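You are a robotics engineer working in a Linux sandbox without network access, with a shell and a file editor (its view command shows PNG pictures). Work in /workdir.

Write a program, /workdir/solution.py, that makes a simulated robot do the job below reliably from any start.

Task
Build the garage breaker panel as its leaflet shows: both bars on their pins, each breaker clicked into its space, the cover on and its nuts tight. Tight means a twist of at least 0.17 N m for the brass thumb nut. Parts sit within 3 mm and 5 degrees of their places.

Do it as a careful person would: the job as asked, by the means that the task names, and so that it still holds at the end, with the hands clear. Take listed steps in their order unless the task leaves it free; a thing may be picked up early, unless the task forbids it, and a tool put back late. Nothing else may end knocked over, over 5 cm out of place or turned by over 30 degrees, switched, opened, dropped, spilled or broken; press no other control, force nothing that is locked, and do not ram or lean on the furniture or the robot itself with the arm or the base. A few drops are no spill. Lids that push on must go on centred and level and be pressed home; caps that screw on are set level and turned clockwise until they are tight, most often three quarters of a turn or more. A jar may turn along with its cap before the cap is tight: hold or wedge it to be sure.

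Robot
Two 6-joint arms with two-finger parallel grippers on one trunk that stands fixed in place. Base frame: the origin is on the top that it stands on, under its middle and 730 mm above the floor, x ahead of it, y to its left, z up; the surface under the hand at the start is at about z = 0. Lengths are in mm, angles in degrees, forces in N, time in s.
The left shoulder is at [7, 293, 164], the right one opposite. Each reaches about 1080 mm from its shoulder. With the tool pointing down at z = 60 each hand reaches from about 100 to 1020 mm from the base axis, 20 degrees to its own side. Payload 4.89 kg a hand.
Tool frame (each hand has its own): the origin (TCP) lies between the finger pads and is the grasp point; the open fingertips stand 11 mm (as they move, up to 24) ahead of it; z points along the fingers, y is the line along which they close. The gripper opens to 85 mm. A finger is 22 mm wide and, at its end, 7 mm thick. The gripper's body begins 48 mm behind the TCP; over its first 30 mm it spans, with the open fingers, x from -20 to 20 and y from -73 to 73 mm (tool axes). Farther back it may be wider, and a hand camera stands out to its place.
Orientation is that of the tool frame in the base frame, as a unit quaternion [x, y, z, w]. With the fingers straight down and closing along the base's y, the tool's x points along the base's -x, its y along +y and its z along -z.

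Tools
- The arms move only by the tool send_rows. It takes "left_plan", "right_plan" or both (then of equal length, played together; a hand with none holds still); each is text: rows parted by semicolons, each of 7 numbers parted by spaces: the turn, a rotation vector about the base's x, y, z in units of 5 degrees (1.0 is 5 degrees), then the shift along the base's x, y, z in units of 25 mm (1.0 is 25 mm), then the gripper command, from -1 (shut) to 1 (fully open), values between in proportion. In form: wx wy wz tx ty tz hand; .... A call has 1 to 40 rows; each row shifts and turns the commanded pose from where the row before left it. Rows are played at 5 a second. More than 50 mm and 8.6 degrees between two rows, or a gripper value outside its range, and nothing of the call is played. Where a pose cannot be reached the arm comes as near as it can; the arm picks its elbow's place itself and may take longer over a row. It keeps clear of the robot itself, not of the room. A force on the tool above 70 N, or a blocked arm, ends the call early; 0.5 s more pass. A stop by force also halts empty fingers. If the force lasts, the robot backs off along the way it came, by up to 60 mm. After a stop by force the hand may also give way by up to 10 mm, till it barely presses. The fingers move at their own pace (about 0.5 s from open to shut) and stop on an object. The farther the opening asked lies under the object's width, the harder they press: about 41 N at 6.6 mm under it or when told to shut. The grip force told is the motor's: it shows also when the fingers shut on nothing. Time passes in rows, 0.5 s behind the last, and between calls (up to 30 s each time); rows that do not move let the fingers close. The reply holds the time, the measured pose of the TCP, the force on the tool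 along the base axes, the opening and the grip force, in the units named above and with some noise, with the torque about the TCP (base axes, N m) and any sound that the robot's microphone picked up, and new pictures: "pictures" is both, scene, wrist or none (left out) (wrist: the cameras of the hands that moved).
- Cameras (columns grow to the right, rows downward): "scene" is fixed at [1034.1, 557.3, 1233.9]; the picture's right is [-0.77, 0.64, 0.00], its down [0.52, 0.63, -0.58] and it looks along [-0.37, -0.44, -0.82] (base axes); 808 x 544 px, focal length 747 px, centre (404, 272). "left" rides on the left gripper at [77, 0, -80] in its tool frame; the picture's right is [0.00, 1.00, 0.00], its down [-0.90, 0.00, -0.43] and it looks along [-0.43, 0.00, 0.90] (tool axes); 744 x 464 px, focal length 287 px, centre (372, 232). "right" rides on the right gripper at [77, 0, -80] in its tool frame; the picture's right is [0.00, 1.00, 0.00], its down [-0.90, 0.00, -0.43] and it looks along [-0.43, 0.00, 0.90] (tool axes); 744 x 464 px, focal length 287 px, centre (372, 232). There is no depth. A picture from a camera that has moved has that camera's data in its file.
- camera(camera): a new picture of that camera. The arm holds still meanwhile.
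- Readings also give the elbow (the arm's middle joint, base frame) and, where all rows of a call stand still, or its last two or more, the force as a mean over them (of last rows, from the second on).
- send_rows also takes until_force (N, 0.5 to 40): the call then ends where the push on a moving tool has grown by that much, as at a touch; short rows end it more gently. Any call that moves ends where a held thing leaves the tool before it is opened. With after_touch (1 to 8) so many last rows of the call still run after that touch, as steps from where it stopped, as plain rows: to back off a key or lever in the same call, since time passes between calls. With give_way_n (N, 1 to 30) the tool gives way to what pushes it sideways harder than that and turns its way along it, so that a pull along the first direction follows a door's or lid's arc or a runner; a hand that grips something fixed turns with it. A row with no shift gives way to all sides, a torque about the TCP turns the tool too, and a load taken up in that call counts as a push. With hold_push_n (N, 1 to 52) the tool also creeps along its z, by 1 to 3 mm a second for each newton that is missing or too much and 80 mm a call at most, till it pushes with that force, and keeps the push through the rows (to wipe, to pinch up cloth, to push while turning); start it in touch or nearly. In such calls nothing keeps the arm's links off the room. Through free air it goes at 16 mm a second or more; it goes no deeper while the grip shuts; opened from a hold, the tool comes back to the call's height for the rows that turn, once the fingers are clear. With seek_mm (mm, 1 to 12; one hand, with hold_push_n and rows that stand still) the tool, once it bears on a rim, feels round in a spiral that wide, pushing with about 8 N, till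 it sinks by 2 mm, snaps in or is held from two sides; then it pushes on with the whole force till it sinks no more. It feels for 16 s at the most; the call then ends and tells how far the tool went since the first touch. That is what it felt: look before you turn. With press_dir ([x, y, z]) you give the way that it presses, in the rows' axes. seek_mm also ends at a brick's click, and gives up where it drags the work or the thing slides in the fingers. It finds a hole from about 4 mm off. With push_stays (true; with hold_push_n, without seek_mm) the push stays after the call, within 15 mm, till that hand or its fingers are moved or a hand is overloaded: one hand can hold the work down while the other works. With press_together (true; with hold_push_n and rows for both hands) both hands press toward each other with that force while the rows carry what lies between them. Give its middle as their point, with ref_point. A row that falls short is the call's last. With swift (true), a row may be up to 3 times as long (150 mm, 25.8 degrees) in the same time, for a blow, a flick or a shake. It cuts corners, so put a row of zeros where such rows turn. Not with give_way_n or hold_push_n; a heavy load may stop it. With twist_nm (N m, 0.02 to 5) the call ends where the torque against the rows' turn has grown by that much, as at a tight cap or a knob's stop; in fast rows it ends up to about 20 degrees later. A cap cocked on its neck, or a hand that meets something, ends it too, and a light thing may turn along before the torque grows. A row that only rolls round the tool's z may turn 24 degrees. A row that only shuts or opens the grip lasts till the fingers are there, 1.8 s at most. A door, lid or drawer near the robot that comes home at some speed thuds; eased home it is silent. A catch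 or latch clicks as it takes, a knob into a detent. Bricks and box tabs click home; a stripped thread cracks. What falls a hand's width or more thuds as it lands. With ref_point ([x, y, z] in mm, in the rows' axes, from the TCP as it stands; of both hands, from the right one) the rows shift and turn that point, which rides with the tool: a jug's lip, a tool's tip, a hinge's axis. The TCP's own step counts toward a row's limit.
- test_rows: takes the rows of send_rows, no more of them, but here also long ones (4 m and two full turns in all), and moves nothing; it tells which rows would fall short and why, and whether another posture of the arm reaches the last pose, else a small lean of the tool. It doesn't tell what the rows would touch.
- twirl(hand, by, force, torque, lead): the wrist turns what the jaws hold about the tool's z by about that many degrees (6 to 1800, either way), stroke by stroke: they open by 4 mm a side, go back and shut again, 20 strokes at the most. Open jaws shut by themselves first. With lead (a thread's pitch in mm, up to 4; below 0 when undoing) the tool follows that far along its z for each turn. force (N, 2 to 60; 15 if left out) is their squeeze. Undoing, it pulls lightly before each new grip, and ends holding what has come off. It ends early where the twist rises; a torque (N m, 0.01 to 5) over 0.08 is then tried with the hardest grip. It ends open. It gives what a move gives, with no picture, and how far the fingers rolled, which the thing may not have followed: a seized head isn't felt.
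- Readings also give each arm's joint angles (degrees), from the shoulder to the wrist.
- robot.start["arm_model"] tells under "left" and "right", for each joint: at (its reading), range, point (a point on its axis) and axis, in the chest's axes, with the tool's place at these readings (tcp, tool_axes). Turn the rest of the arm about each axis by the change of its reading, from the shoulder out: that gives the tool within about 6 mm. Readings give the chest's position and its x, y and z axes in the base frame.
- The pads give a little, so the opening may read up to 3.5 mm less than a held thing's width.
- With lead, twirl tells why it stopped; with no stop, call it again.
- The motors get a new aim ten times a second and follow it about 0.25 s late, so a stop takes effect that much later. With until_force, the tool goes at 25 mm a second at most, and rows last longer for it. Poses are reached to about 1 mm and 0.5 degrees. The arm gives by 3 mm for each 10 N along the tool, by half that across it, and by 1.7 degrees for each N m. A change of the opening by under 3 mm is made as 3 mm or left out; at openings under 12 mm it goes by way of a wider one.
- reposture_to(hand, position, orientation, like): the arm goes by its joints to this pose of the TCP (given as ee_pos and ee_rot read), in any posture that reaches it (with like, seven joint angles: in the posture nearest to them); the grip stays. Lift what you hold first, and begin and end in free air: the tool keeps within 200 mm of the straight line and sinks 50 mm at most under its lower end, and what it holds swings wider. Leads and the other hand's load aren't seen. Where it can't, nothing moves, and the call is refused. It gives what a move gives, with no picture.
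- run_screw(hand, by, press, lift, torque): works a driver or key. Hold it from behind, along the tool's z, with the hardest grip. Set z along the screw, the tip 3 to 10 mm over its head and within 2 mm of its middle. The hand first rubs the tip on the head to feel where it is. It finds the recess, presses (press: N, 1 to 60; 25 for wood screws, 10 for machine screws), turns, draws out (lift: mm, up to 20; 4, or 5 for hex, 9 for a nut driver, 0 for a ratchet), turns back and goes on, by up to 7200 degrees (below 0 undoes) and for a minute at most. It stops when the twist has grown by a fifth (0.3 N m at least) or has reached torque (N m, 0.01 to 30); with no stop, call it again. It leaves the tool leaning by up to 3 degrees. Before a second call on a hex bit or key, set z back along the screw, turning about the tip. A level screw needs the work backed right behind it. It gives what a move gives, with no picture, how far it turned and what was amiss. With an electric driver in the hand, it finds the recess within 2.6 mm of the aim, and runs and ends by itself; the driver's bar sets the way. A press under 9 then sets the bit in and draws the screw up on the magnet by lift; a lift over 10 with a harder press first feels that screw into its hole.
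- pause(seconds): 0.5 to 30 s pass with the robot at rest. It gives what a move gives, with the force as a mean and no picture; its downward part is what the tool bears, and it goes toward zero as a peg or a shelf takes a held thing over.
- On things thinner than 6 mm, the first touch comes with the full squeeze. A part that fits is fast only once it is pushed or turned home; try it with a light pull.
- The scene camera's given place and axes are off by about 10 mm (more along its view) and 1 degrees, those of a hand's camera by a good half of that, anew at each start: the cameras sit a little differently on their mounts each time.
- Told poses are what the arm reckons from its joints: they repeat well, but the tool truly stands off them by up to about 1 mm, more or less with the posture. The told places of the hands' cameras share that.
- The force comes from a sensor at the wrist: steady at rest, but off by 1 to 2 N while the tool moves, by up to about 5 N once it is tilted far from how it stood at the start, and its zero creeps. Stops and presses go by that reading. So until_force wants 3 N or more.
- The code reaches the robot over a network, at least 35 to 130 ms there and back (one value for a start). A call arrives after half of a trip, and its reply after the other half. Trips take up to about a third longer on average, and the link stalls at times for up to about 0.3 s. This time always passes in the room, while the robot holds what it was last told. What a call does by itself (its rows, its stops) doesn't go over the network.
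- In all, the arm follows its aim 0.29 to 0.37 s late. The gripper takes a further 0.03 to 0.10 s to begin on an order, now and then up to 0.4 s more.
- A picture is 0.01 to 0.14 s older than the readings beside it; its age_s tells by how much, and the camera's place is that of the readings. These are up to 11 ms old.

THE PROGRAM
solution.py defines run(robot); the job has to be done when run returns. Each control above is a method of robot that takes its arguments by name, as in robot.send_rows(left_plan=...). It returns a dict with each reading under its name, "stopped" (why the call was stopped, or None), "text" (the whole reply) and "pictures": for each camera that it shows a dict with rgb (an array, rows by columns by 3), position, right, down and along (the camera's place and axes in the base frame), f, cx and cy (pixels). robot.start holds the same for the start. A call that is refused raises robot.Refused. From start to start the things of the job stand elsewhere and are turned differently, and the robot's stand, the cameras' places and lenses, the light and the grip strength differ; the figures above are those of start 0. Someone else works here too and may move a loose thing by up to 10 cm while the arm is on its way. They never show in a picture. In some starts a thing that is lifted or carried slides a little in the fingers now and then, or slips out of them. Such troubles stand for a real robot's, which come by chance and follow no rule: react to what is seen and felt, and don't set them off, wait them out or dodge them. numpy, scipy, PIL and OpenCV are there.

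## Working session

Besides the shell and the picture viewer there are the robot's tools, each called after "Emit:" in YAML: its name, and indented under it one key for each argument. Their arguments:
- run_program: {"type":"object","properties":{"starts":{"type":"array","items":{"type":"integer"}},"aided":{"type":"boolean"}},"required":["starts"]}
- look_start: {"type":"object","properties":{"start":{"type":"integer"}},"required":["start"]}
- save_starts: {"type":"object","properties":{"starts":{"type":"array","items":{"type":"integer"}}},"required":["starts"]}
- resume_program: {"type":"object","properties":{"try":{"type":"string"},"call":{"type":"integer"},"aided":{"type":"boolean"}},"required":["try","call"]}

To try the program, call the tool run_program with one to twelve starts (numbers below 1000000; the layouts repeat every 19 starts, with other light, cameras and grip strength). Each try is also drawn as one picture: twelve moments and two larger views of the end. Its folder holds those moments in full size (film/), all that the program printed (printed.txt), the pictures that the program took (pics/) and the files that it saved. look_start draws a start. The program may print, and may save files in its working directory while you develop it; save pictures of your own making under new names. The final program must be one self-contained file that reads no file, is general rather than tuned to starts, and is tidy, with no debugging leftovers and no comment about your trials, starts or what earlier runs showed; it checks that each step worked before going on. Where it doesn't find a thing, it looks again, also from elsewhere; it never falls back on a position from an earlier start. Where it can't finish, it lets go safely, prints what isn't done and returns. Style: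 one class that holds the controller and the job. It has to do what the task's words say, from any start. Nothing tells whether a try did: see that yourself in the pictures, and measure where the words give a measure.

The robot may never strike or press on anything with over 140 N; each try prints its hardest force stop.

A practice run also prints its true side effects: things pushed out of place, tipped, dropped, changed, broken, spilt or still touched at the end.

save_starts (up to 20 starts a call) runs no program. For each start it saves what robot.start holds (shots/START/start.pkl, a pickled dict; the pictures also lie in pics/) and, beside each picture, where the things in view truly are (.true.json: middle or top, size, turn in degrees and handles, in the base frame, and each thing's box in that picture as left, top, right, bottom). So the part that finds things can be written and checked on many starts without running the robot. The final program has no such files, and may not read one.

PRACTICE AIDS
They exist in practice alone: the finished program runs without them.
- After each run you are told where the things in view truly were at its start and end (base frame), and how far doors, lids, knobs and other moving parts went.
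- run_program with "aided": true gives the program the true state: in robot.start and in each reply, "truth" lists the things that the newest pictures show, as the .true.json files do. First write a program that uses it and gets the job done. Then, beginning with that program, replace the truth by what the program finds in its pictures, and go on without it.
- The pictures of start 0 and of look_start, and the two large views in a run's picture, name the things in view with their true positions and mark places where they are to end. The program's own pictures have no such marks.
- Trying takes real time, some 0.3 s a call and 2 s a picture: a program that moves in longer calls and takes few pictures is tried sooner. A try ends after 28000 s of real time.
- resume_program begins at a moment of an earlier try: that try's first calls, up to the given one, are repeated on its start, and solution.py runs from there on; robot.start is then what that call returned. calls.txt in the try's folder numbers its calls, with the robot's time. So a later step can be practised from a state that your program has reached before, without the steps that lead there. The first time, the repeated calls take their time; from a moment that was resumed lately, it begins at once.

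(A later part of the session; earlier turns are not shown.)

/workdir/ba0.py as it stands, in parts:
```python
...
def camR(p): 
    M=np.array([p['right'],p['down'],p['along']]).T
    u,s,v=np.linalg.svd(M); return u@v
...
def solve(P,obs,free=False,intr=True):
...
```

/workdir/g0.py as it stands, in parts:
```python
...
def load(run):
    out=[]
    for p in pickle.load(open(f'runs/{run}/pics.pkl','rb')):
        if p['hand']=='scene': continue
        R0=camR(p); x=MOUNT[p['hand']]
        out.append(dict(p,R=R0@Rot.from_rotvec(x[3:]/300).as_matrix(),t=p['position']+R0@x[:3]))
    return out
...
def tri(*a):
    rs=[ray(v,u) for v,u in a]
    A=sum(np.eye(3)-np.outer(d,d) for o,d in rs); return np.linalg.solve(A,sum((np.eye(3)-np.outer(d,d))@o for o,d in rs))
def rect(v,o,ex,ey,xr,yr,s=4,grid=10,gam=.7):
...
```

View /workdir/v/a.png

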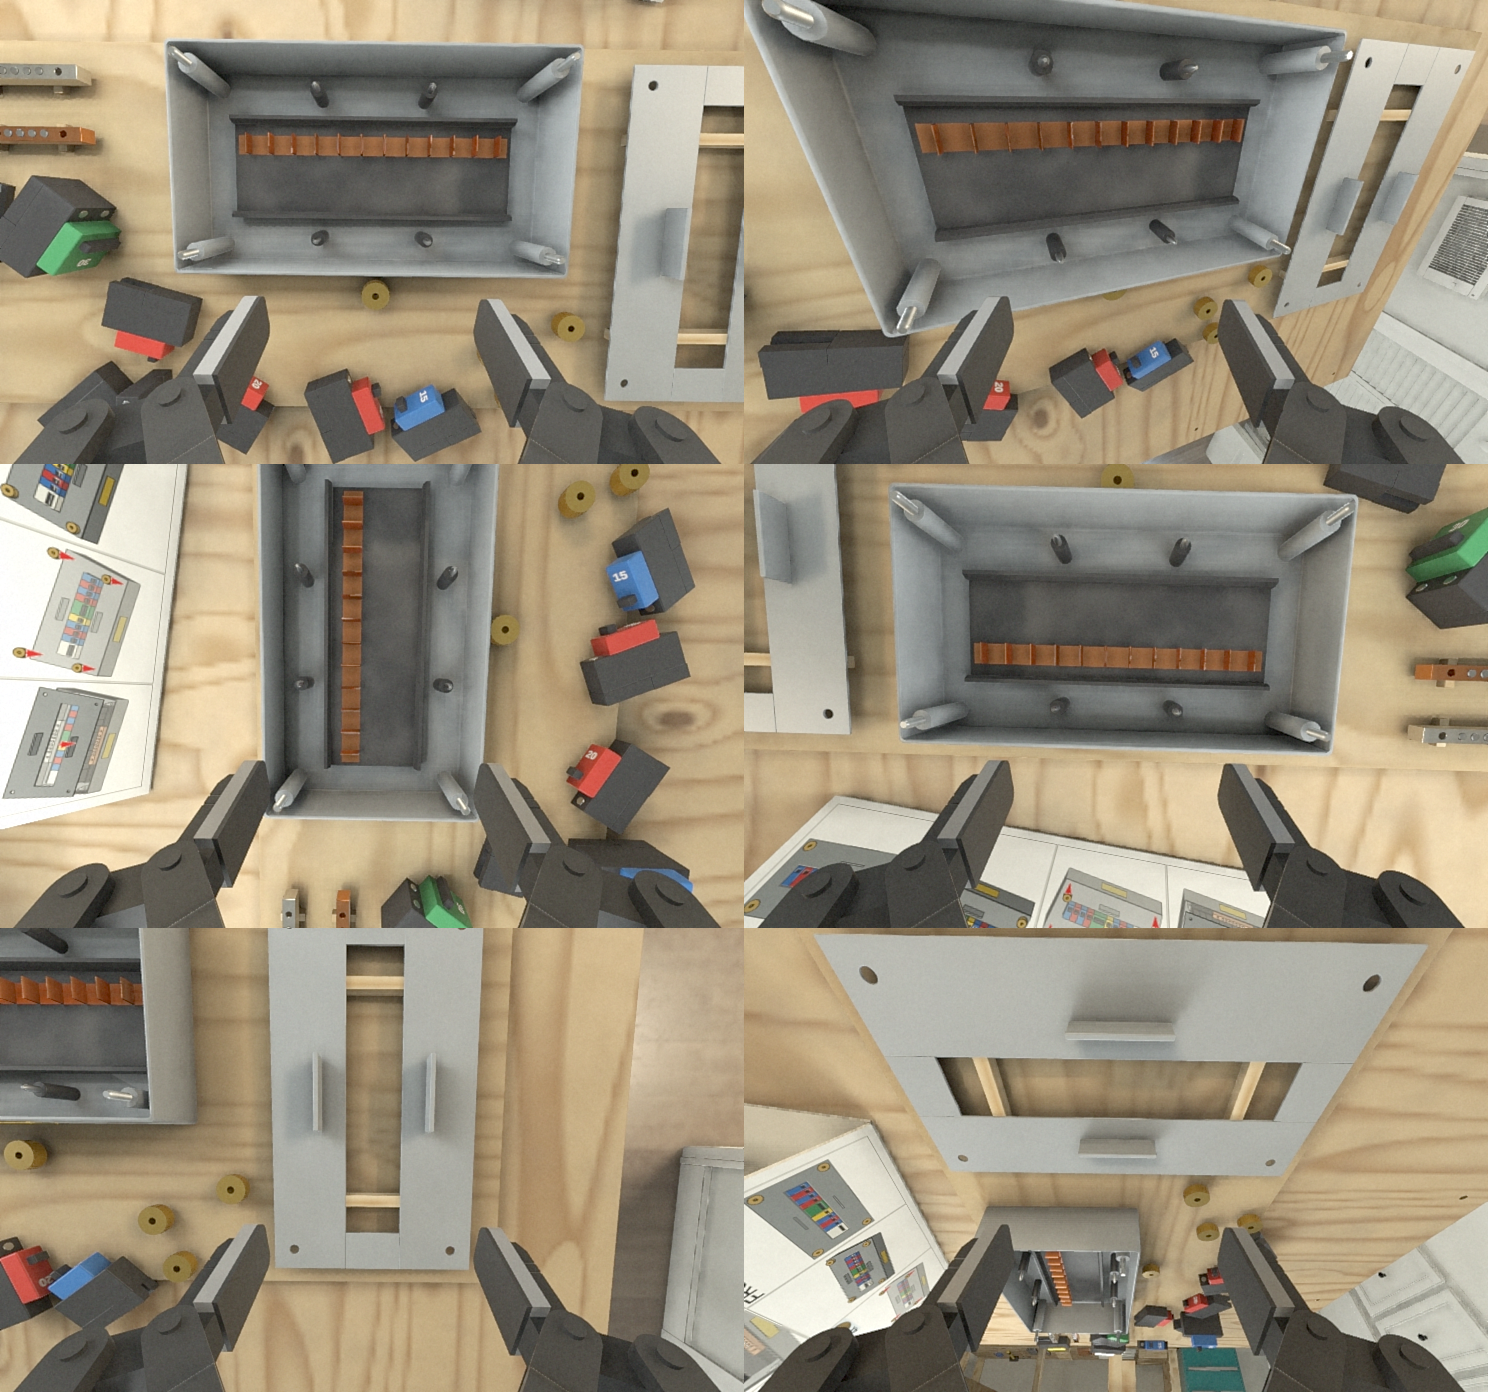

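```bash
cd /workdir; python3 - <<'E'
from g0 import *
V=load('005_start0')
a,b,c,d=V[1],V[2],V[6],V[9]
def P(X): return np.array([X[1]-10,475-X[0],X[2]-12])
print('stud',P(tri((a,(172,52)),(d,(1320-744,737-464)))),P(tri((a,(578,56)),(d,(903-744,725-464)),(b,(1350-744,55)))))
print('rim',P(tri((a,(165,42)),(d,(1332-744,752-464)))),P(tri((a,(583,44)),(d,(900-744,742-464)))))
print('rail',P(tri((a,(229,117)),(d,(1269-744,686-464)),(b,(896-744,98)))),P(tri((a,(517,119)),(d,(968-744,678-464)),(b,(1259-744,101)))))
print('rail',P(tri((a,(232,217)),(d,(1279-744,579-464)))),P(tri((a,(512,219)),(d,(963-744,573-464)))))
print('pin',P(tri((a,(315,84)),(d,(1177-744,710-464)),(b,(1045-744,56)))))
o=[475,10,12];ex=[0,1,0];ey=[-1,0,0]
ims=[rect(v,np.add(o,[0,0,8]),ex,ey,(-155,0),(-70,70),5) for v in (V[1],V[9],V[6],V[14])]
cv2.imwrite('v/a.png',np.vstack([np.hstack(ims[:2]),np.hstack(ims[2:])]))
E
```

```text
stud [-137.67   70.2    59.83] [133.3   67.53  69.86]
rim [-149.3    81.27   53.02] [147.3   83.45  53.96]
rail [-120.62   39.68   20.06] [117.8   40.48  21.72]
rail [-123.1   -43.91   16.33] [123.31 -42.47  13.78]
pin [-45.01  59.28  39.56]
```

View /workdir/v/a.png

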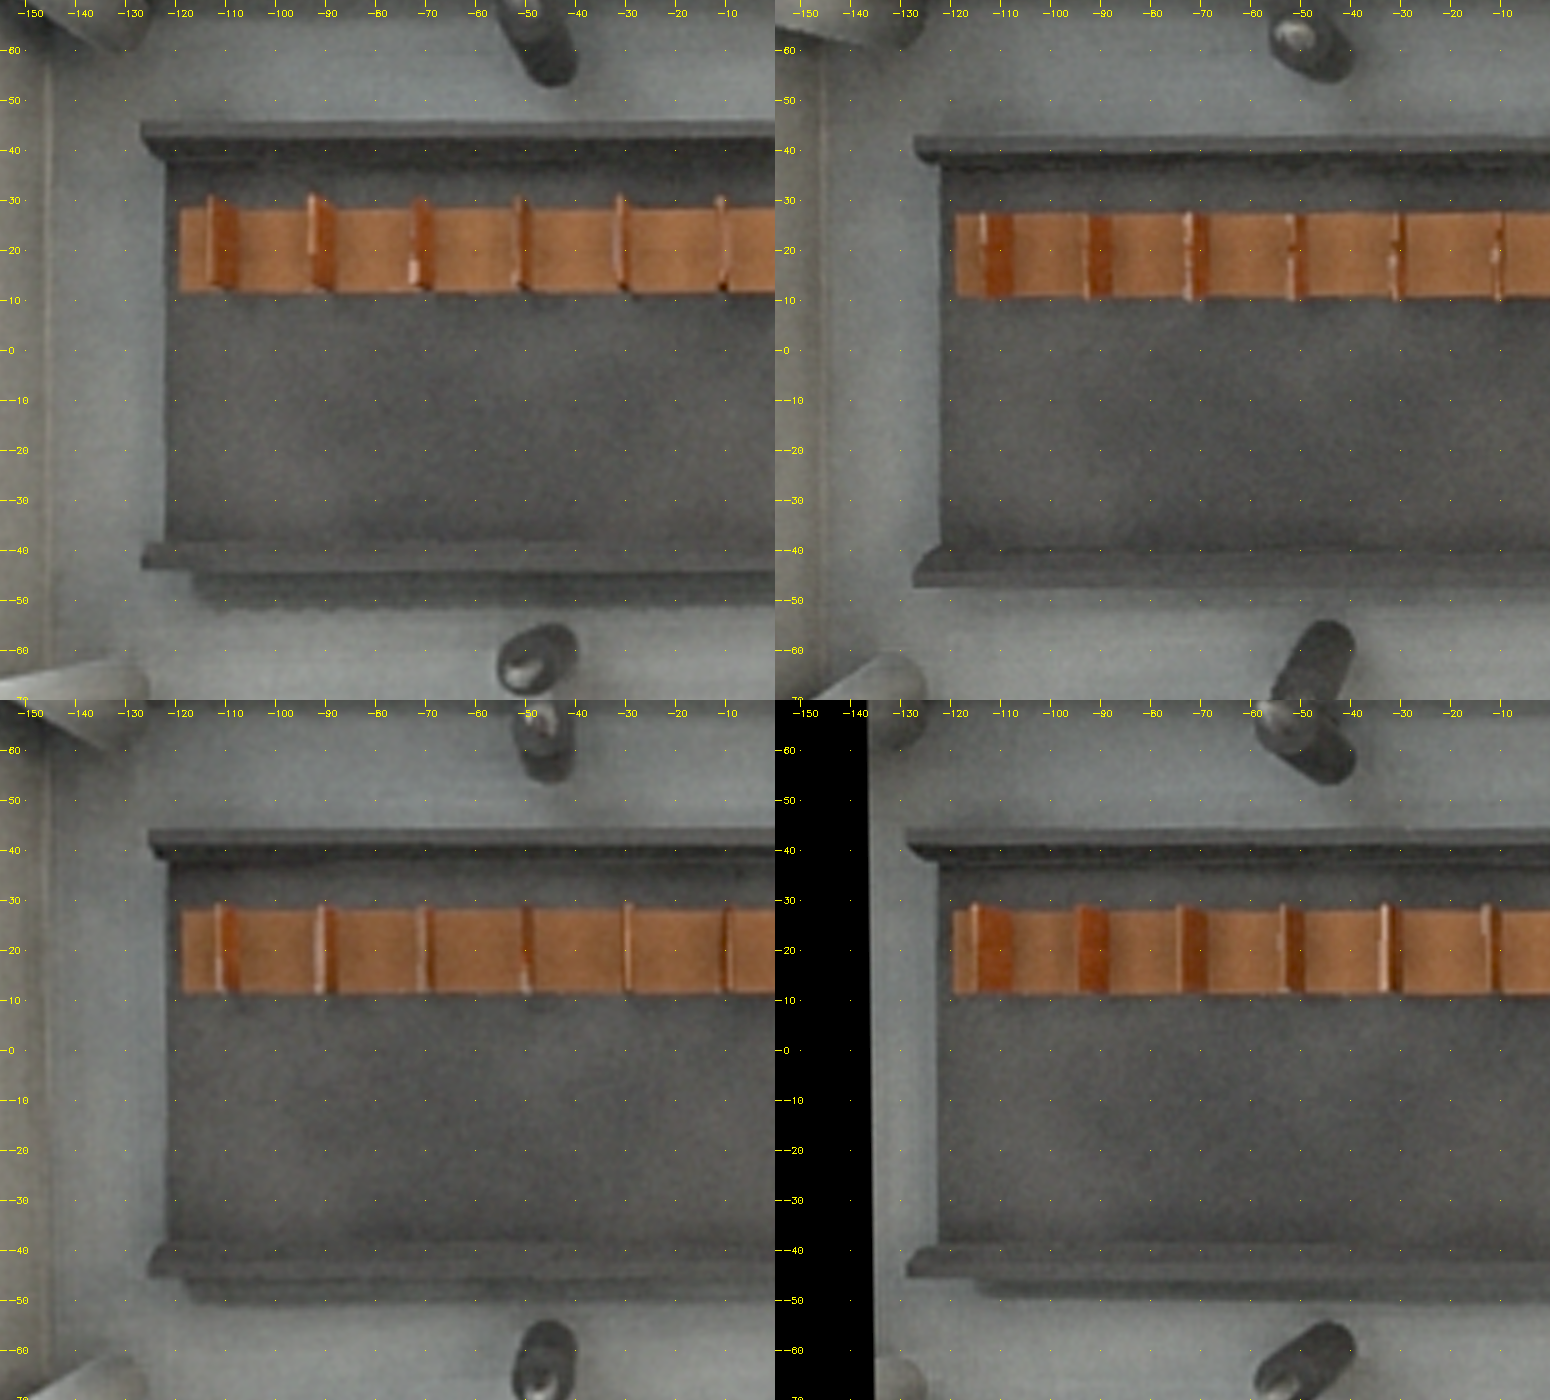

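```bash
cd /workdir; python3 - <<'E'
from g0 import *
V=load('004_start0'); W=load('005_start0')
ims=[rect(V[9],[618,-194,31],[0,1,0],[-1,0,0],(-50,50),(-50,50),6),rect(V[10],[618,-194,31],[0,1,0],[-1,0,0],(-50,50),(-50,50),6),
rect(V[11],[704,-192,72],[0,1,0],[-1,0,0],(-50,50),(-50,50),6),rect(V[7],[425,-295,31],[0,1,0],[-1,0,0],(-70,70),(-50,50),6)]
ims.append(rect(W[16],[535,315,26],[1,0,0],[0,1,0],(0,160),(0,100),6))
cv2.imwrite('v/a.png',np.vstack([np.hstack(ims[:3]),np.hstack(ims[3:])]))
E
```

```text
(no output)
```

View /workdir/v/a.png

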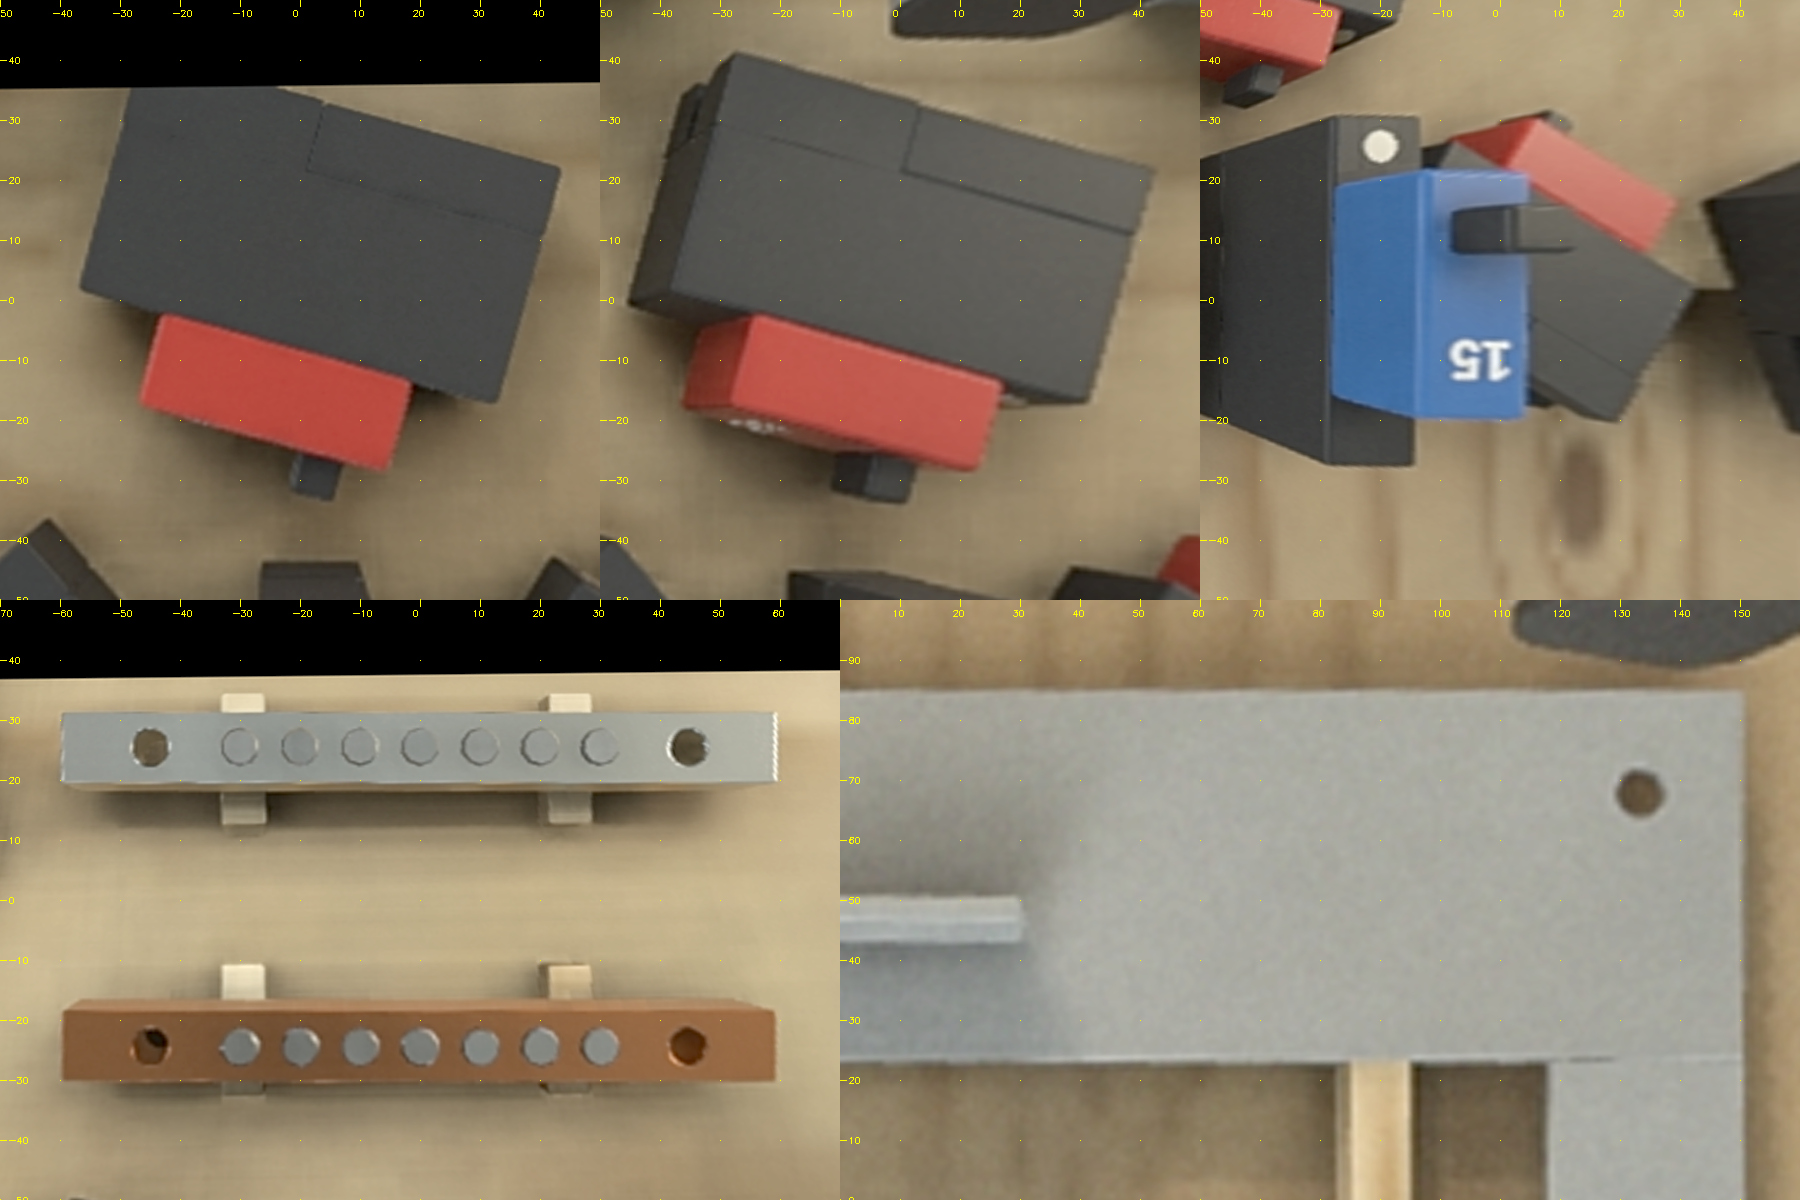

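```bash
cd /workdir
cat > lib1.py <<'E'
import numpy as np, time, os, sys, pickle
from scipy.spatial.transform import Rotation as Rot
np.set_printoptions(linewidth=200,suppress=True,precision=2)
def Rz(a): return Rot.from_euler('z',a,degrees=True).as_matrix()
def Ry(a): return Rot.from_euler('y',a,degrees=True).as_matrix()
def Rx(a): return Rot.from_euler('x',a,degrees=True).as_matrix()
DOWN=np.diag([-1.,1,-1])
class B:
    def __init__(s,robot):
        s.r=robot; s.last=robot.start; s.g={'left':1.,'right':1.}; s.pics=[]
        s.cmd={h:s.pose(h) for h in s.g}
    def pose(s,h):
        return np.array(s.last[h+'_ee_pos'],float),Rot.from_quat(s.last[h+'_ee_rot']).as_matrix()
    def say(s,h,tag=''):
        q,Q=s.pose(h); p,R=s.cmd[h]; L=s.last
        extra=[l for l in L['text'].split('\n') if not l.startswith(('left','right','chest','clock'))]
        print(tag,h[0],q,'err',q-p,np.degrees(Rot.from_matrix(Q@R.T).as_rotvec()),'F',L[h+'_contact_force'],L[h+'_torque'],'w',L[h+'_grip_width'],L[h+'_gripper_force'],L['stopped'],L['clock'],extra)
    def move(s,h,p=None,R=None,w=None,step=45,ang=8,still=0,d=None,quiet=False,**kw):
        p0,R0=s.cmd[h]
        if R is None: R=R0
        if p is None: p=p0
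        if d is not None: p=p0+d
        if w is not None: s.g[h]=np.clip(w/42.5-1,-1,1)
        d=np.array(p,float)-p0; w=np.degrees(Rot.from_matrix(R@R0.T).as_rotvec())
        n=int(max(1,np.ceil(np.linalg.norm(d)/step),np.ceil(np.linalg.norm(w)/ang)))
        rows=[' '.join('%.5f'%v for v in list(w/n/5)+list(d/n/25)+[s.g[h]])]*n+['0 0 0 0 0 0 %.4f'%s.g[h]]*still
        while rows:
            s.last=s.r.send_rows(**{h+'_plan':';'.join(rows[:40])},**kw); rows=rows[40:]
        s.cmd[h]=(np.array(p,float),R)
        if not quiet or s.last['stopped']: s.say(h,'move')
        if s.last['stopped']: s.cmd[h]=s.pose(h)
        return s.last
    def cam(s,h,tag=''):
        r=s.r.camera(camera=h)
        pic=r['pictures'][h]
        s.pics.append(dict(pic,tag=tag,hand=h,pose=s.pose(h) if h!='scene' else None,truth=r.get('truth'),poses={k:s.pose(k) for k in s.g},widths={k:s.last[k+'_grip_width'] for k in s.g}))
        return r
    def view(s,h,cp,R,tag=''):
        s.move(h,np.array(cp)-R@np.array([77,0,-80.]),R,still=2,quiet=True)
        return s.cam(h,tag)
    def look(s,h,C,yaw,tilt,dist,roll=0,px=(0,-.2)):
        R=Rz(yaw)@Ry(tilt)@Rx(roll)@DOWN
        al=R@np.array([-.43,0,.9]); dn=R@np.array([-.9,0,-.43])
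        d=al+dn*px[1]+R[:,1]*px[0]; d/=np.linalg.norm(d)
        s.view(h,np.array(C)-d*dist,R)
    def save(s): pickle.dump(s.pics,open('pics.pkl','wb'))
E
cat > /tmp/main.py <<'E'
def run(robot):
    b=B(robot); h='right'
    b.move(h,[800,-300,120])
    for i in range(3): b.move(h)
    for w in (85,74,44,25,12,0):
        b.move(h,[800,-300,40],w=w,still=3)
        b.cam(h,'w%d'%w)
        b.move(h,d=[0,0,-35],step=1,until_force=4)
        b.move(h,still=3)
        if w==0:
            for i in range(3): b.move(h,d=[0,0,-2],still=3)
            b.move(h,still=3)
    b.move(h,[800,-300,120],w=85)
    # red breaker
    a=np.radians(-15.1); L=np.array([-np.sin(a),np.cos(a),0]); U=np.array([np.cos(a),np.sin(a),0])
    c=np.array([618-12,-194+2.9,21.5]); R=Rz(-15.1)@DOWN
    b.move(h,[c[0],c[1],110],R)
    b.move(h,[c[0],c[1],30],step=10,still=2)
    b.cam(h)
    b.move(h,w=0); b.move(h,still=2)
    b.cam(h)
    b.move(h,d=[0,0,150],step=20,still=3); b.cam(h)
    b.move(h,[600,-100,260],Rz(-90)@Ry(-45)@DOWN@Rz(180)@Rz(180),still=3)
    print(b.last['right_joint angles'])
    b.move(h,[600,-100,260],Rz(90)@DOWN,still=3)
    b.move(h,[600,-100,260],Rz(90)@Ry(-45)@DOWN,still=3)
    print(b.last['right_joint angles'])
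    b.look('left',[600,-100,260],-90,-20,150)
    b.look('left',[600,-100,260],-90,-50,150)
    b.move('left',d=[0,100,0])
    b.move(h,[600,-100,260],Rz(90)@DOWN,still=3)
    b.move(h,[600,-100,260],Rz(0)@DOWN,still=3)
    b.move(h,[600,-100,260],Rz(-90)@DOWN,still=3)
    b.move(h,[600,-100,260],Rz(-90)@Ry(45)@DOWN,still=3)
    b.look('left',[600,-100,260],-90,-20,150)
    b.look('left',[600,-100,260],-90,-50,150)
    b.cam('scene')
    b.save()
E
cat lib1.py /tmp/main.py > solution.py
```

```text
(no output)
```

Emit:
run_program:
  starts: [0]
  aided: true

```text
start 0: the program ran to its end; ended at 111 s after 58 calls; force stops 0; side effects: panel breaker is still touched; picture: runs/006_start0/film.png
truly, at the start (base frame, mm): garage breaker panel middle [475.0, 10.0, 47.0], turned 90.0 degrees; neutral bar middle [400.0, -295.0, 26.0], turned 90.0 degrees; ground bar middle [450.0, -295.0, 26.0], turned 90.0 degrees; panel cover middle [535.0, 315.0, 34.0], turned 180.0 degrees; white double breaker middle [520.0, -359.0, 31.0], turned -113.0 degrees; blue breaker middle [638.0, -428.0, 18.0], turned -95.0 degrees; red breaker middle [701.0, -7.0, 21.0], turned -1.0 degrees; blue breaker middle [708.0, -247.0, 21.0], turned 1.0 degrees; yellow breaker middle [391.0, -410.0, 21.0], turned -90.0 degrees; green double breaker middle [535.0, -255.0, 31.0], turned 83.0 degrees; red breaker middle [692.0, -119.0, 21.0], turned 25.0 degrees; blue breaker middle [708.0, 66.0, 21.0], turned 0.0 degrees; red breaker middle [618.0, -194.0, 21.0], turned -24.0 degrees; blue breaker middle [704.0, -192.0, 45.0], turned -91.0 degrees; brass thumb nut middle [644.0, 124.0, 19.0], turned -121.0 degrees; brass thumb nut middle [588.0, 14.0, 19.0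], turned -90.0 degrees
truly, at the end (base frame, mm): garage breaker panel middle [475.0, 10.0, 47.0], turned 90.0 degrees; neutral bar middle [400.0, -295.0, 26.0], turned 90.0 degrees; ground bar middle [450.0, -295.0, 26.0], turned 90.0 degrees; panel cover middle [535.0, 315.0, 34.0], turned 180.0 degrees; white double breaker middle [520.0, -359.0, 31.0], turned -114.0 degrees; blue breaker middle [638.0, -428.0, 18.0], turned -95.0 degrees; red breaker middle [701.0, -7.0, 21.0], turned -1.0 degrees; blue breaker middle [708.0, -247.0, 21.0], turned 1.0 degrees; yellow breaker middle [391.0, -410.0, 21.0], turned -90.0 degrees; green double breaker middle [535.0, -255.0, 31.0], turned 84.0 degrees; red breaker middle [692.0, -119.0, 21.0], turned 25.0 degrees; blue breaker middle [708.0, 66.0, 21.0], turned 0.0 degrees; red breaker middle [611.0, -139.0, 211.0], turned -98.0 degrees; blue breaker middle [704.0, -192.0, 45.0], turned -91.0 degrees; brass thumb nut middle [644.0, 124.0, 19.0], turned -121.0 degrees; brass thumb nut middle [588.0, 14.0, 19.0], turned -90.0 degrees
7.4 []
move r [ 799.9 -300.2   23.7] err [0. 0. 2.] [0. 0. 0.] F [-0.6, -0.4, 4.8] [0.04, 0.14, 0.01] w 0.0 31.2 None 58.9 []
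move r [ 799.9 -300.2   23.7] err [0. 0. 4.] [0. 0. 0.] F [-2.5, -0.5, 8.9] [0.05, 0.13, 0.0] w 0.0 30.7 None 60.5 []
move r [ 799.9 -300.2   23.7] err [0. 0. 6.] [0. 0. 0.] F [-3.8, -0.2, 13.0] [0.01, 0.19, 0.0] w 0.0 30.7 None 62.0 []
move r [ 799.9 -300.2   23.7] err [0. 0. 6.] [0. 0. 0.] F [-4.1, -0.3, 13.0] [0.01, 0.16, 0.0] w 0.0 30.6 None 63.6 []
move r [ 799.9 -299.8  119.9] err [-0.1  0.2 -0.1] [ 0.   -0.11  0.  ] F [0.1, 0.1, 0.3] [-0.03, 0.01, -0.02] w 84.8 0.0 None 64.9 []
move r [ 605.8 -190.8  109.5] err [-0.2  0.3 -0.5] [-0.14 -0.21  0.04] F [-0.2, -0.2, -0.4] [0.04, -0.01, -0.01] w 84.8 0.1 None 66.7 []
move r [ 605.8 -190.8   30.1] err [-0.2  0.3  0.1] [ 0.11 -0.02 -0.07] F [0.1, 0.2, 0.2] [-0.03, 0.01, 0.0] w 84.8 0.1 None 69.4 []
move r [ 605.8 -190.8   30.4] err [-0.2  0.3  0.4] [ 0.11 -0.02 -0.07] F [0.3, -0.4, 0.3] [-0.01, 0.09, 0.02] w 74.0 40.2 None 71.3 []
move r [ 605.8 -190.8   30.4] err [-0.2  0.3  0.4] [ 0.11 -0.02 -0.07] F [0.2, -0.4, 0.4] [0.07, 0.05, 0.02] w 74.0 40.6 None 72.7 []
move r [ 605.7 -190.7  180.7] err [-0.3  0.4  0.7] [ 0.11 -0.02 -0.07] F [0.1, -0.2, -1.0] [0.02, 0.02, -0.01] w 74.0 40.6 None 75.8 []
move r [ 602.7 -141.8  223.2] err [  2.7 -41.8 -36.8] [17.88 13.41 33.02] F [-0.1, 1.2, -0.8] [-0.14, 0.03, -0.01] w 74.0 40.8 None 78.0 []
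[24.2, 20.0, 0.0, 87.3, 104.7, 115.1, 78.3]
move r [ 603. -142.  223.] err [  3. -42. -37.] [-17.78  13.81  33.  ] F [-0.2, 0.9, -0.6] [-0.13, -0.02, 0.04] w 74.0 40.6 None 84.0 []
move r [ 603.1 -142.1  223.2] err [  3.1 -42.1 -36.8] [-17.88 -13.41  33.02] F [0.2, -1.4, -1.9] [0.18, 0.03, -0.05] w 74.0 40.6 None 86.5 []
[4.5, 15.9, 0.0, 91.8, 101.1, 65.5, -123.4]
move l [599.9  24.4 332.7] err [-0.1   0.1  -0.08] [ 0.06 -0.15  0.25] F [0.0, 0.3, 1.2] [0.16, -0.12, 0.0] w 85.2 0.0 None 93.6 []
move r [ 603.1 -142.   223.5] err [  3.1 -42.  -36.5] [-17.95  13.82  33.09] F [-0.5, 1.1, -0.8] [-0.16, -0.05, 0.05] w 74.0 40.3 None 96.2 []
move r [ 602.7 -142.2  223.6] err [  2.7 -42.2 -36.4] [13.68 17.77 33.09] F [-0.3, -0.5, -1.7] [0.03, -0.03, -0.04] w 74.0 40.3 None 100.0 []
move r [ 602.5 -142.1  223.6] err [  2.5 -42.1 -36.4] [ 17.78 -13.64  33.16] F [0.2, -0.9, -1.1] [0.12, 0.04, -0.01] w 74.0 40.7 None 103.7 []
move r [ 602.8 -142.1  223.6] err [  2.8 -42.1 -36.4] [ 17.75 -32.93  13.58] F [0.0, -2.8, -1.7] [0.18, -0.01, 0.01] w 74.0 40.8 None 106.3 []
```

```bash
cd /workdir; head -32 runs/006_start0/printed.txt | cut -c1-330; tail -22 runs/006_start0/calls.txt | head -8
```

```text
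move r [ 800.9 -299.9  119.9] err [ 0.9  0.1 -0.1] [0.   0.11 0.  ] F [0.1, -0.1, 0.4] [0.0, 0.02, 0.01] w 85.2 0.1 None 2.7 []
move r [ 800.8 -300.4  120.1] err [ 0.8 -0.4  0.1] [0. 0. 0.] F [0.2, 0.1, 0.3] [-0.01, 0.04, 0.01] w 85.2 0.0 None 3.6 []
move r [ 800.8 -300.4  120.1] err [ 0.8 -0.4  0.1] [0. 0. 0.] F [0.2, 0.1, 0.5] [-0.03, 0.02, 0.01] w 85.2 0.2 None 4.6 []
move r [ 800.8 -300.4  120.1] err [ 0.8 -0.4  0.1] [0. 0. 0.] F [0.2, 0.0, 0.4] [0.0, 0.02, 0.02] w 85.2 0.1 None 5.6 []
move r [ 800.6 -300.5   40.5] err [ 0.6 -0.5  0.5] [0. 0. 0.] F [-0.1, -0.6, 0.2] [0.06, 0.01, 0.02] w 85.2 0.1 None 7.3 []
move r [ 800.9 -300.4   10.6] err [ 0.9 -0.4  5.6] [0. 0. 0.] F [0.1, 0.1, 0.9] [-0.03, 0.03, 0.02] w 85.2 0.2 stopped in row 33 (right hand): the force on the tool changed by as much as was asked; the commanded pose now lies on the row's line, as far along as the tool got 14.7 ["stopped in row 33 (right hand): the force on the 
move r [ 801.  -300.4   10.6] err [0.1 0.  0. ] [0. 0. 0.] F [-0.1, 0.1, 0.4] [-0.03, 0.01, 0.01] w 85.2 0.4 None 16.3 []
move r [ 799.7 -300.1   40. ] err [-0.3 -0.1  0. ] [ 0.   -0.11  0.  ] F [0.5, -0.1, -0.5] [-0.01, 0.06, -0.01] w 74.4 0.1 None 17.8 []
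move r [ 799.7 -299.8   14.4] err [-0.3  0.2  9.4] [0. 0. 0.] F [0.3, -0.1, 0.7] [0.01, 0.05, 0.01] w 74.4 0.4 stopped in row 29 (right hand): the force on the tool changed by as much as was asked; the commanded pose now lies on the row's line, as far along as the tool got 24.4 ["stopped in row 29 (right hand): the force on the 
move r [ 799.7 -299.8   14.5] err [0.  0.  0.1] [ 0.   -0.11  0.  ] F [0.2, 0.0, 0.3] [-0.01, 0.04, 0.01] w 74.4 0.6 None 26.0 []
move r [ 799.8 -299.9   40. ] err [-0.2  0.1  0. ] [ 0.   -0.11  0.  ] F [0.2, -0.5, 0.0] [0.05, 0.03, -0.02] w 44.0 0.0 None 27.5 []
move r [ 800.1 -299.8   21.6] err [ 0.1  0.2 16.6] [ 0.   -0.11  0.  ] F [0.3, -0.5, 0.8] [0.06, 0.05, 0.01] w 44.0 0.4 stopped in row 21 (right hand): the force on the tool changed by as much as was asked; the commanded pose now lies on the row's line, as far along as the tool got 32.4 ["stopped in row 21 (right hand): the forc
move r [ 800.1 -299.9   21.6] err [ 0.  -0.1  0. ] [0. 0. 0.] F [0.3, -0.2, 0.7] [0.01, 0.04, 0.0] w 44.0 0.0 None 33.9 []
move r [ 799.6 -300.3   40.3] err [-0.4 -0.3  0.3] [0. 0. 0.] F [0.4, -0.1, -0.3] [0.0, 0.06, -0.01] w 25.2 0.1 None 35.5 []
move r [ 799.9 -300.3   23.8] err [-0.1 -0.3 18.8] [0.   0.11 0.  ] F [0.8, 0.1, 0.5] [-0.01, 0.09, 0.0] w 25.2 0.2 stopped in row 20 (right hand): the force on the tool changed by as much as was asked; the commanded pose now lies on the row's line, as far along as the tool got 40.3 ["stopped in row 20 (right hand): the force on
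move r [ 799.9 -300.3   23.8] err [0. 0. 0.] [ 0.   -0.11  0.  ] F [0.6, 0.1, 0.3] [-0.02, 0.08, 0.01] w 25.2 0.1 None 41.9 []
move r [ 799.7 -300.1   39.9] err [-0.3 -0.1 -0.1] [ 0.   -0.11  0.  ] F [0.4, -0.2, -0.3] [0.03, 0.06, -0.01] w 12.0 0.1 None 43.4 []
move r [ 800.  -300.1   24.1] err [ 0.  -0.1 19.1] [0. 0. 0.] F [0.2, 0.1, 1.1] [-0.02, 0.02, -0.01] w 12.0 0.1 stopped in row 19 (right hand): the force on the tool changed by as much as was asked; the commanded pose now lies on the row's line, as far along as the tool got 48.0 ["stopped in row 19 (right hand): the force on the
move r [ 799.9 -300.1   24.1] err [-0.1  0.   0. ] [ 0.   -0.11  0.  ] F [0.3, -0.1, 0.7] [0.01, 0.05, -0.01] w 12.4 0.0 None 49.6 []
move r [ 799.9 -300.1   40.1] err [-0.1 -0.1  0.1] [ 0.   -0.11  0.  ] F [0.2, -0.3, -0.4] [0.03, 0.04, 0.0] w 0.0 30.5 None 51.1 []
move r [ 799.9 -300.2   23.7] err [-0.1 -0.2 18.7] [0. 0. 0.] F [0.5, -0.3, 1.0] [0.04, 0.06, 0.0] w 0.0 31.2 stopped in row 20 (right hand): the force on the tool changed by as much as was asked; the commanded pose now lies on the row's line, as far along as the tool got 55.8 ["stopped in row 20 (right hand): the force on the t
move r [ 799.8 -300.2   23.7] err [-0.1  0.   0. ] [ 0.   -0.11  0.  ] F [-0.1, -0.4, 0.5] [0.05, -0.01, 0.0] w 0.0 30.6 None 57.4 []
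move r [ 799.9 -300.2   23.7] err [0. 0. 2.] [0. 0. 0.] F [-0.6, -0.4, 4.8] [0.04, 0.14, 0.01] w 0.0 31.2 None 58.9 []
move r [ 799.9 -300.2   23.7] err [0. 0. 4.] [0. 0. 0.] F [-2.5, -0.5, 8.9] [0.05, 0.13, 0.0] w 0.0 30.7 None 60.5 []
move r [ 799.9 -300.2   23.7] err [0. 0. 6.] [0. 0. 0.] F [-3.8, -0.2, 13.0] [0.01, 0.19, 0.0] w 0.0 30.7 None 62.0 []
move r [ 799.9 -300.2   23.7] err [0. 0. 6.] [0. 0. 0.] F [-4.1, -0.3, 13.0] [0.01, 0.16, 0.0] w 0.0 30.6 None 63.6 []
move r [ 799.9 -299.8  119.9] err [-0.1  0.2 -0.1] [ 0.   -0.11  0.  ] F [0.1, 0.1, 0.3] [-0.03, 0.01, -0.02] w 84.8 0.0 None 64.9 []
move r [ 605.8 -190.8  109.5] err [-0.2  0.3 -0.5] [-0.14 -0.21  0.04] F [-0.2, -0.2, -0.4] [0.04, -0.01, -0.01] w 84.8 0.1 None 66.7 []
move r [ 605.8 -190.8   30.1] err [-0.2  0.3  0.1] [ 0.11 -0.02 -0.07] F [0.1, 0.2, 0.2] [-0.03, 0.01, 0.0] w 84.8 0.1 None 69.4 []
move r [ 605.8 -190.8   30.4] err [-0.2  0.3  0.4] [ 0.11 -0.02 -0.07] F [0.3, -0.4, 0.3] [-0.01, 0.09, 0.02] w 74.0 40.2 None 71.3 []
move r [ 605.8 -190.8   30.4] err [-0.2  0.3  0.4] [ 0.11 -0.02 -0.07] F [0.2, -0.4, 0.4] [0.07, 0.05, 0.02] w 74.0 40.6 None 72.7 []
move r [ 605.7 -190.7  180.7] err [-0.3  0.4  0.7] [ 0.11 -0.02 -0.07] F [0.1, -0.2, -1.0] [0.02, 0.02, -0.01] w 74.0 40.6 None 75.8 []
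37 71.3 s send_rows
38 72.7 s send_rows
39 72.8 s camera
40 75.8 s send_rows
41 75.9 s camera
42 78.0 s send_rows
43 84.0 s send_rows
44 86.5 s send_rows
```

```bash
cd /workdir
python3 - <<'E'
from g0 import *
V=load('006_start0')
a=[(255*(V[i]['rgb'][:,:,::-1]/255.)**.7).astype(np.uint8) for i in (2,5,8,9,10,12)]
cv2.imwrite('v/a.png',np.vstack([np.hstack(a[0:2]),np.hstack(a[2:4]),np.hstack(a[4:6])]))
E
```

```text
(no output)
```

View /workdir/v/a.png

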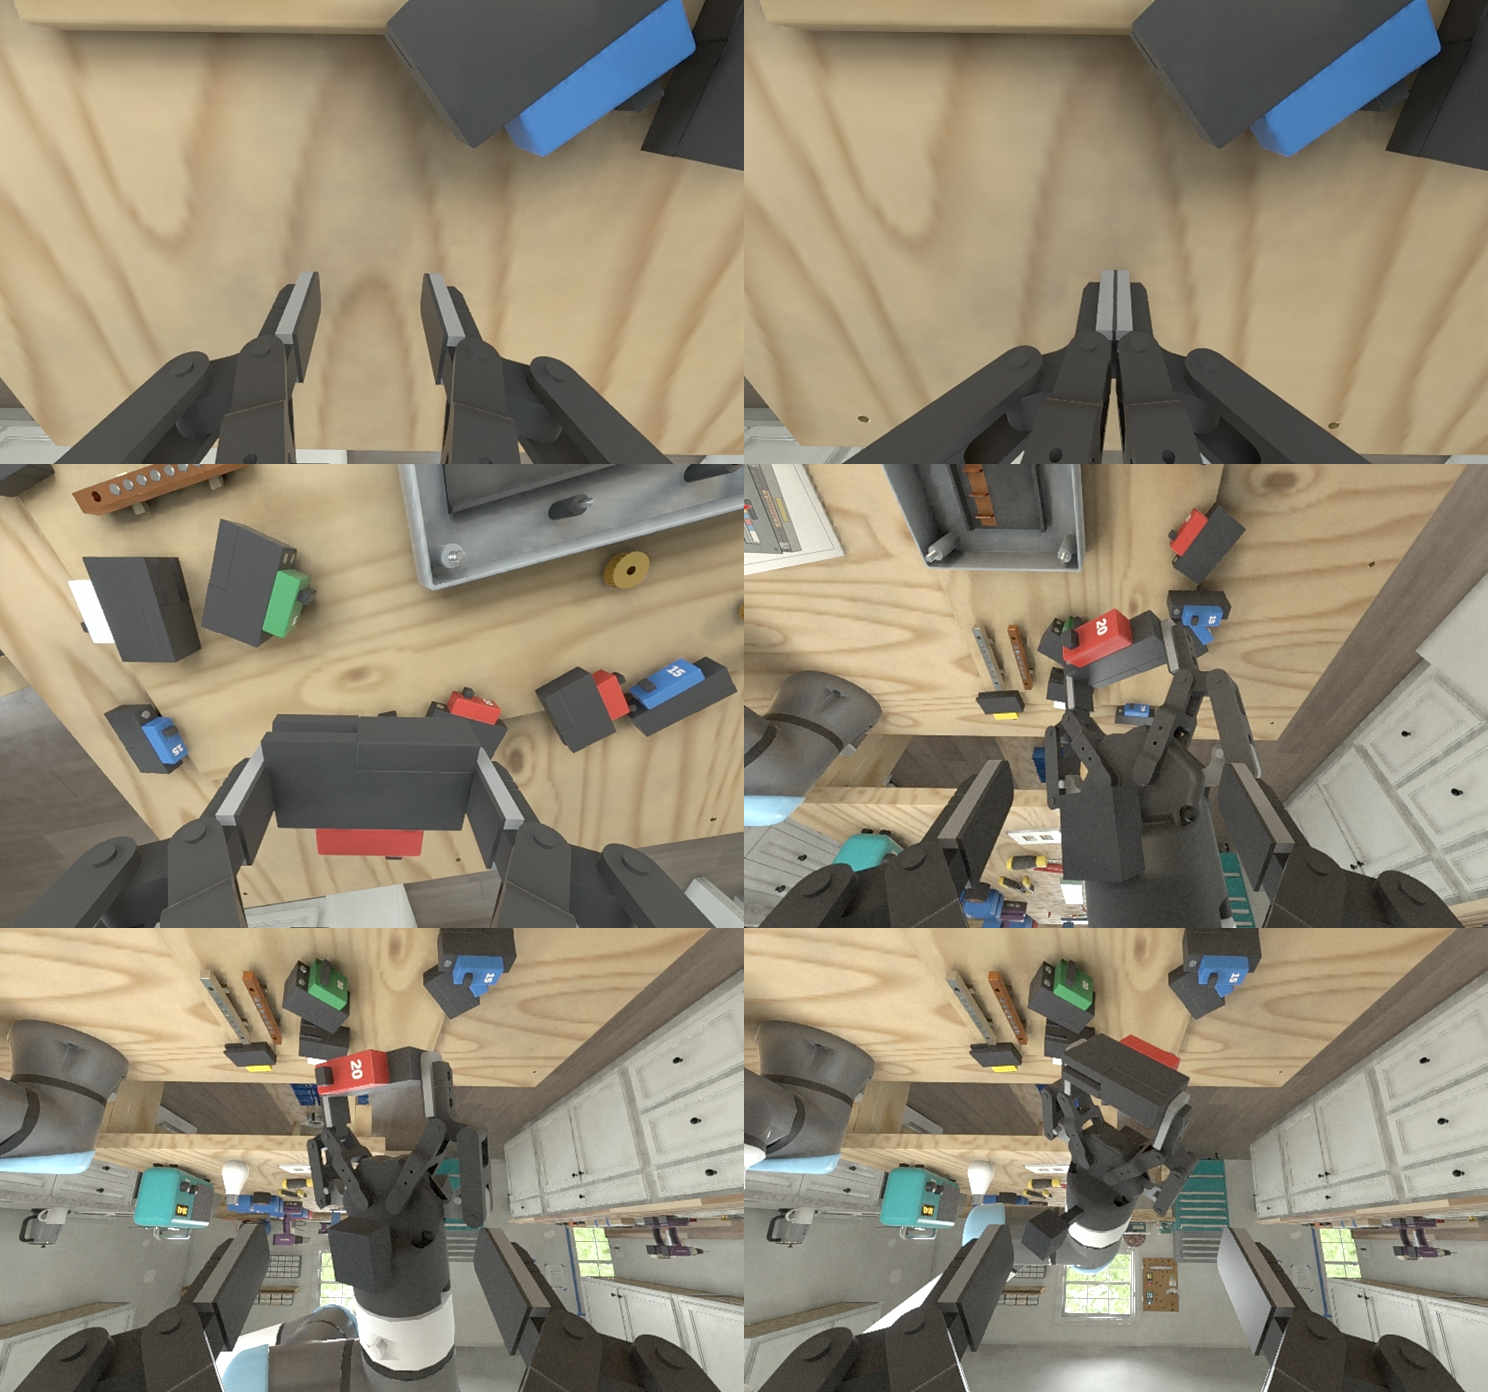

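```bash
cd /workdir; python3 - <<'E'
from g0 import *
V=load('006_start0')
v=V[8]; p,R=v['pose']
# breaker in right hand: bottom face is at tool x=+21
ims=[rect(v,p+R@[21,0,8.6],R[:,1],R[:,2],(-45,45),(-20,20),10,5,.5),rect(v,p+R@[0,0,-.6],R[:,1],R[:,0],(-45,45),(-50,30),10,5,.5)]
a=np.vstack(ims)
im=cv2.resize((255*(V[12]['rgb'][90:210,300:460,::-1]/255.)**.45).astype(np.uint8),(900,675),interpolation=cv2.INTER_CUBIC)
W=load('005_start0')
im2=cv2.resize((255*(W[18]['rgb'][270:410,250:400,::-1]/255.)**.6).astype(np.uint8),(900,1200-675),interpolation=cv2.INTER_CUBIC)
cv2.imwrite('v/a.png',np.hstack([a,np.vstack([im,im2])]))
# neighbour table
import json
S=pickle.load(open('shots/0/start.pkl','rb'))['pictures']
for c in S: S[c].update(R=camR(S[c]),t=S[c]['position'])
def ray2(v,u):
    d=v['R']@np.array([(u[0]-v['cx'])/v['f'],(u[1]-v['cy'])/v['f'],1]); return v['t'],d/np.linalg.norm(d)
rs=[ray2(S['scene'],(212,134)),ray2(S['right'],(318,200))]
A=sum(np.eye(3)-np.outer(d,d) for o,d in rs); print(np.linalg.solve(A,sum((np.eye(3)-np.outer(d,d))@o for o,d in rs)))
for u in((352,335),(345,5)):
    o,d=ray2(S['right'],u); print(o-d*o[2]/d[2])
for u in((78,350),(603,357)):
    o,d=ray2(S['left'],u); print(o-d*o[2]/d[2])
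E
ls -l --time-style=full-iso runs/006_start0 runs/006_start0/pics | head -20
```

```text
[ 620.3  -548.85  144.64]
[ 952.2  -530.85   -0.  ]
[ 421.52 -523.56    0.  ]
[ 954.79 -537.79    0.  ]
[973.16 550.25   0.  ]
runs/006_start0:
total 16276
-rw-r--r-- 1 agent agent     1111 1970-01-01 00:00:00.000000000 +0000 calls.txt
drwxr-xr-x 2 agent agent     4096 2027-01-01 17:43:11.837582266 +0000 film
-rw-r--r-- 1 agent agent  1811555 1970-01-01 00:00:00.000000000 +0000 film.png
drwxr-xr-x 2 agent agent     4096 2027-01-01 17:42:55.678982239 +0000 pics
-rw-r--r-- 1 agent agent 14827163 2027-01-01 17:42:55.709581495 +0000 pics.pkl
-rw-r--r-- 1 agent agent     7235 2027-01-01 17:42:49.434969645 +0000 printed.txt
-rw-r--r-- 1 agent agent     4069 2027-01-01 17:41:20.462770106 +0000 solution.py

runs/006_start0/pics:
total 7552
-rw-r--r-- 1 agent agent    192 1970-01-01 00:00:00.000000000 +0000 000_left.json
-rw-r--r-- 1 agent agent 535951 1970-01-01 00:00:00.000000000 +0000 000_left.png
-rw-r--r-- 1 agent agent    190 1970-01-01 00:00:00.000000000 +0000 000_right.json
-rw-r--r-- 1 agent agent 392883 1970-01-01 00:00:00.000000000 +0000 000_right.png
-rw-r--r-- 1 agent agent    197 1970-01-01 00:00:00.000000000 +0000 000_scene.json
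-rw-r--r-- 1 agent agent 633395 1970-01-01 00:00:00.000000000 +0000 000_scene.png
-rw-r--r-- 1 agent agent    192 1970-01-01 00:00:00.000000000 +0000 007_right.json
-rw-r--r-- 1 agent agent 345205 1970-01-01 00:00:00.000000000 +0000 007_right.png
```

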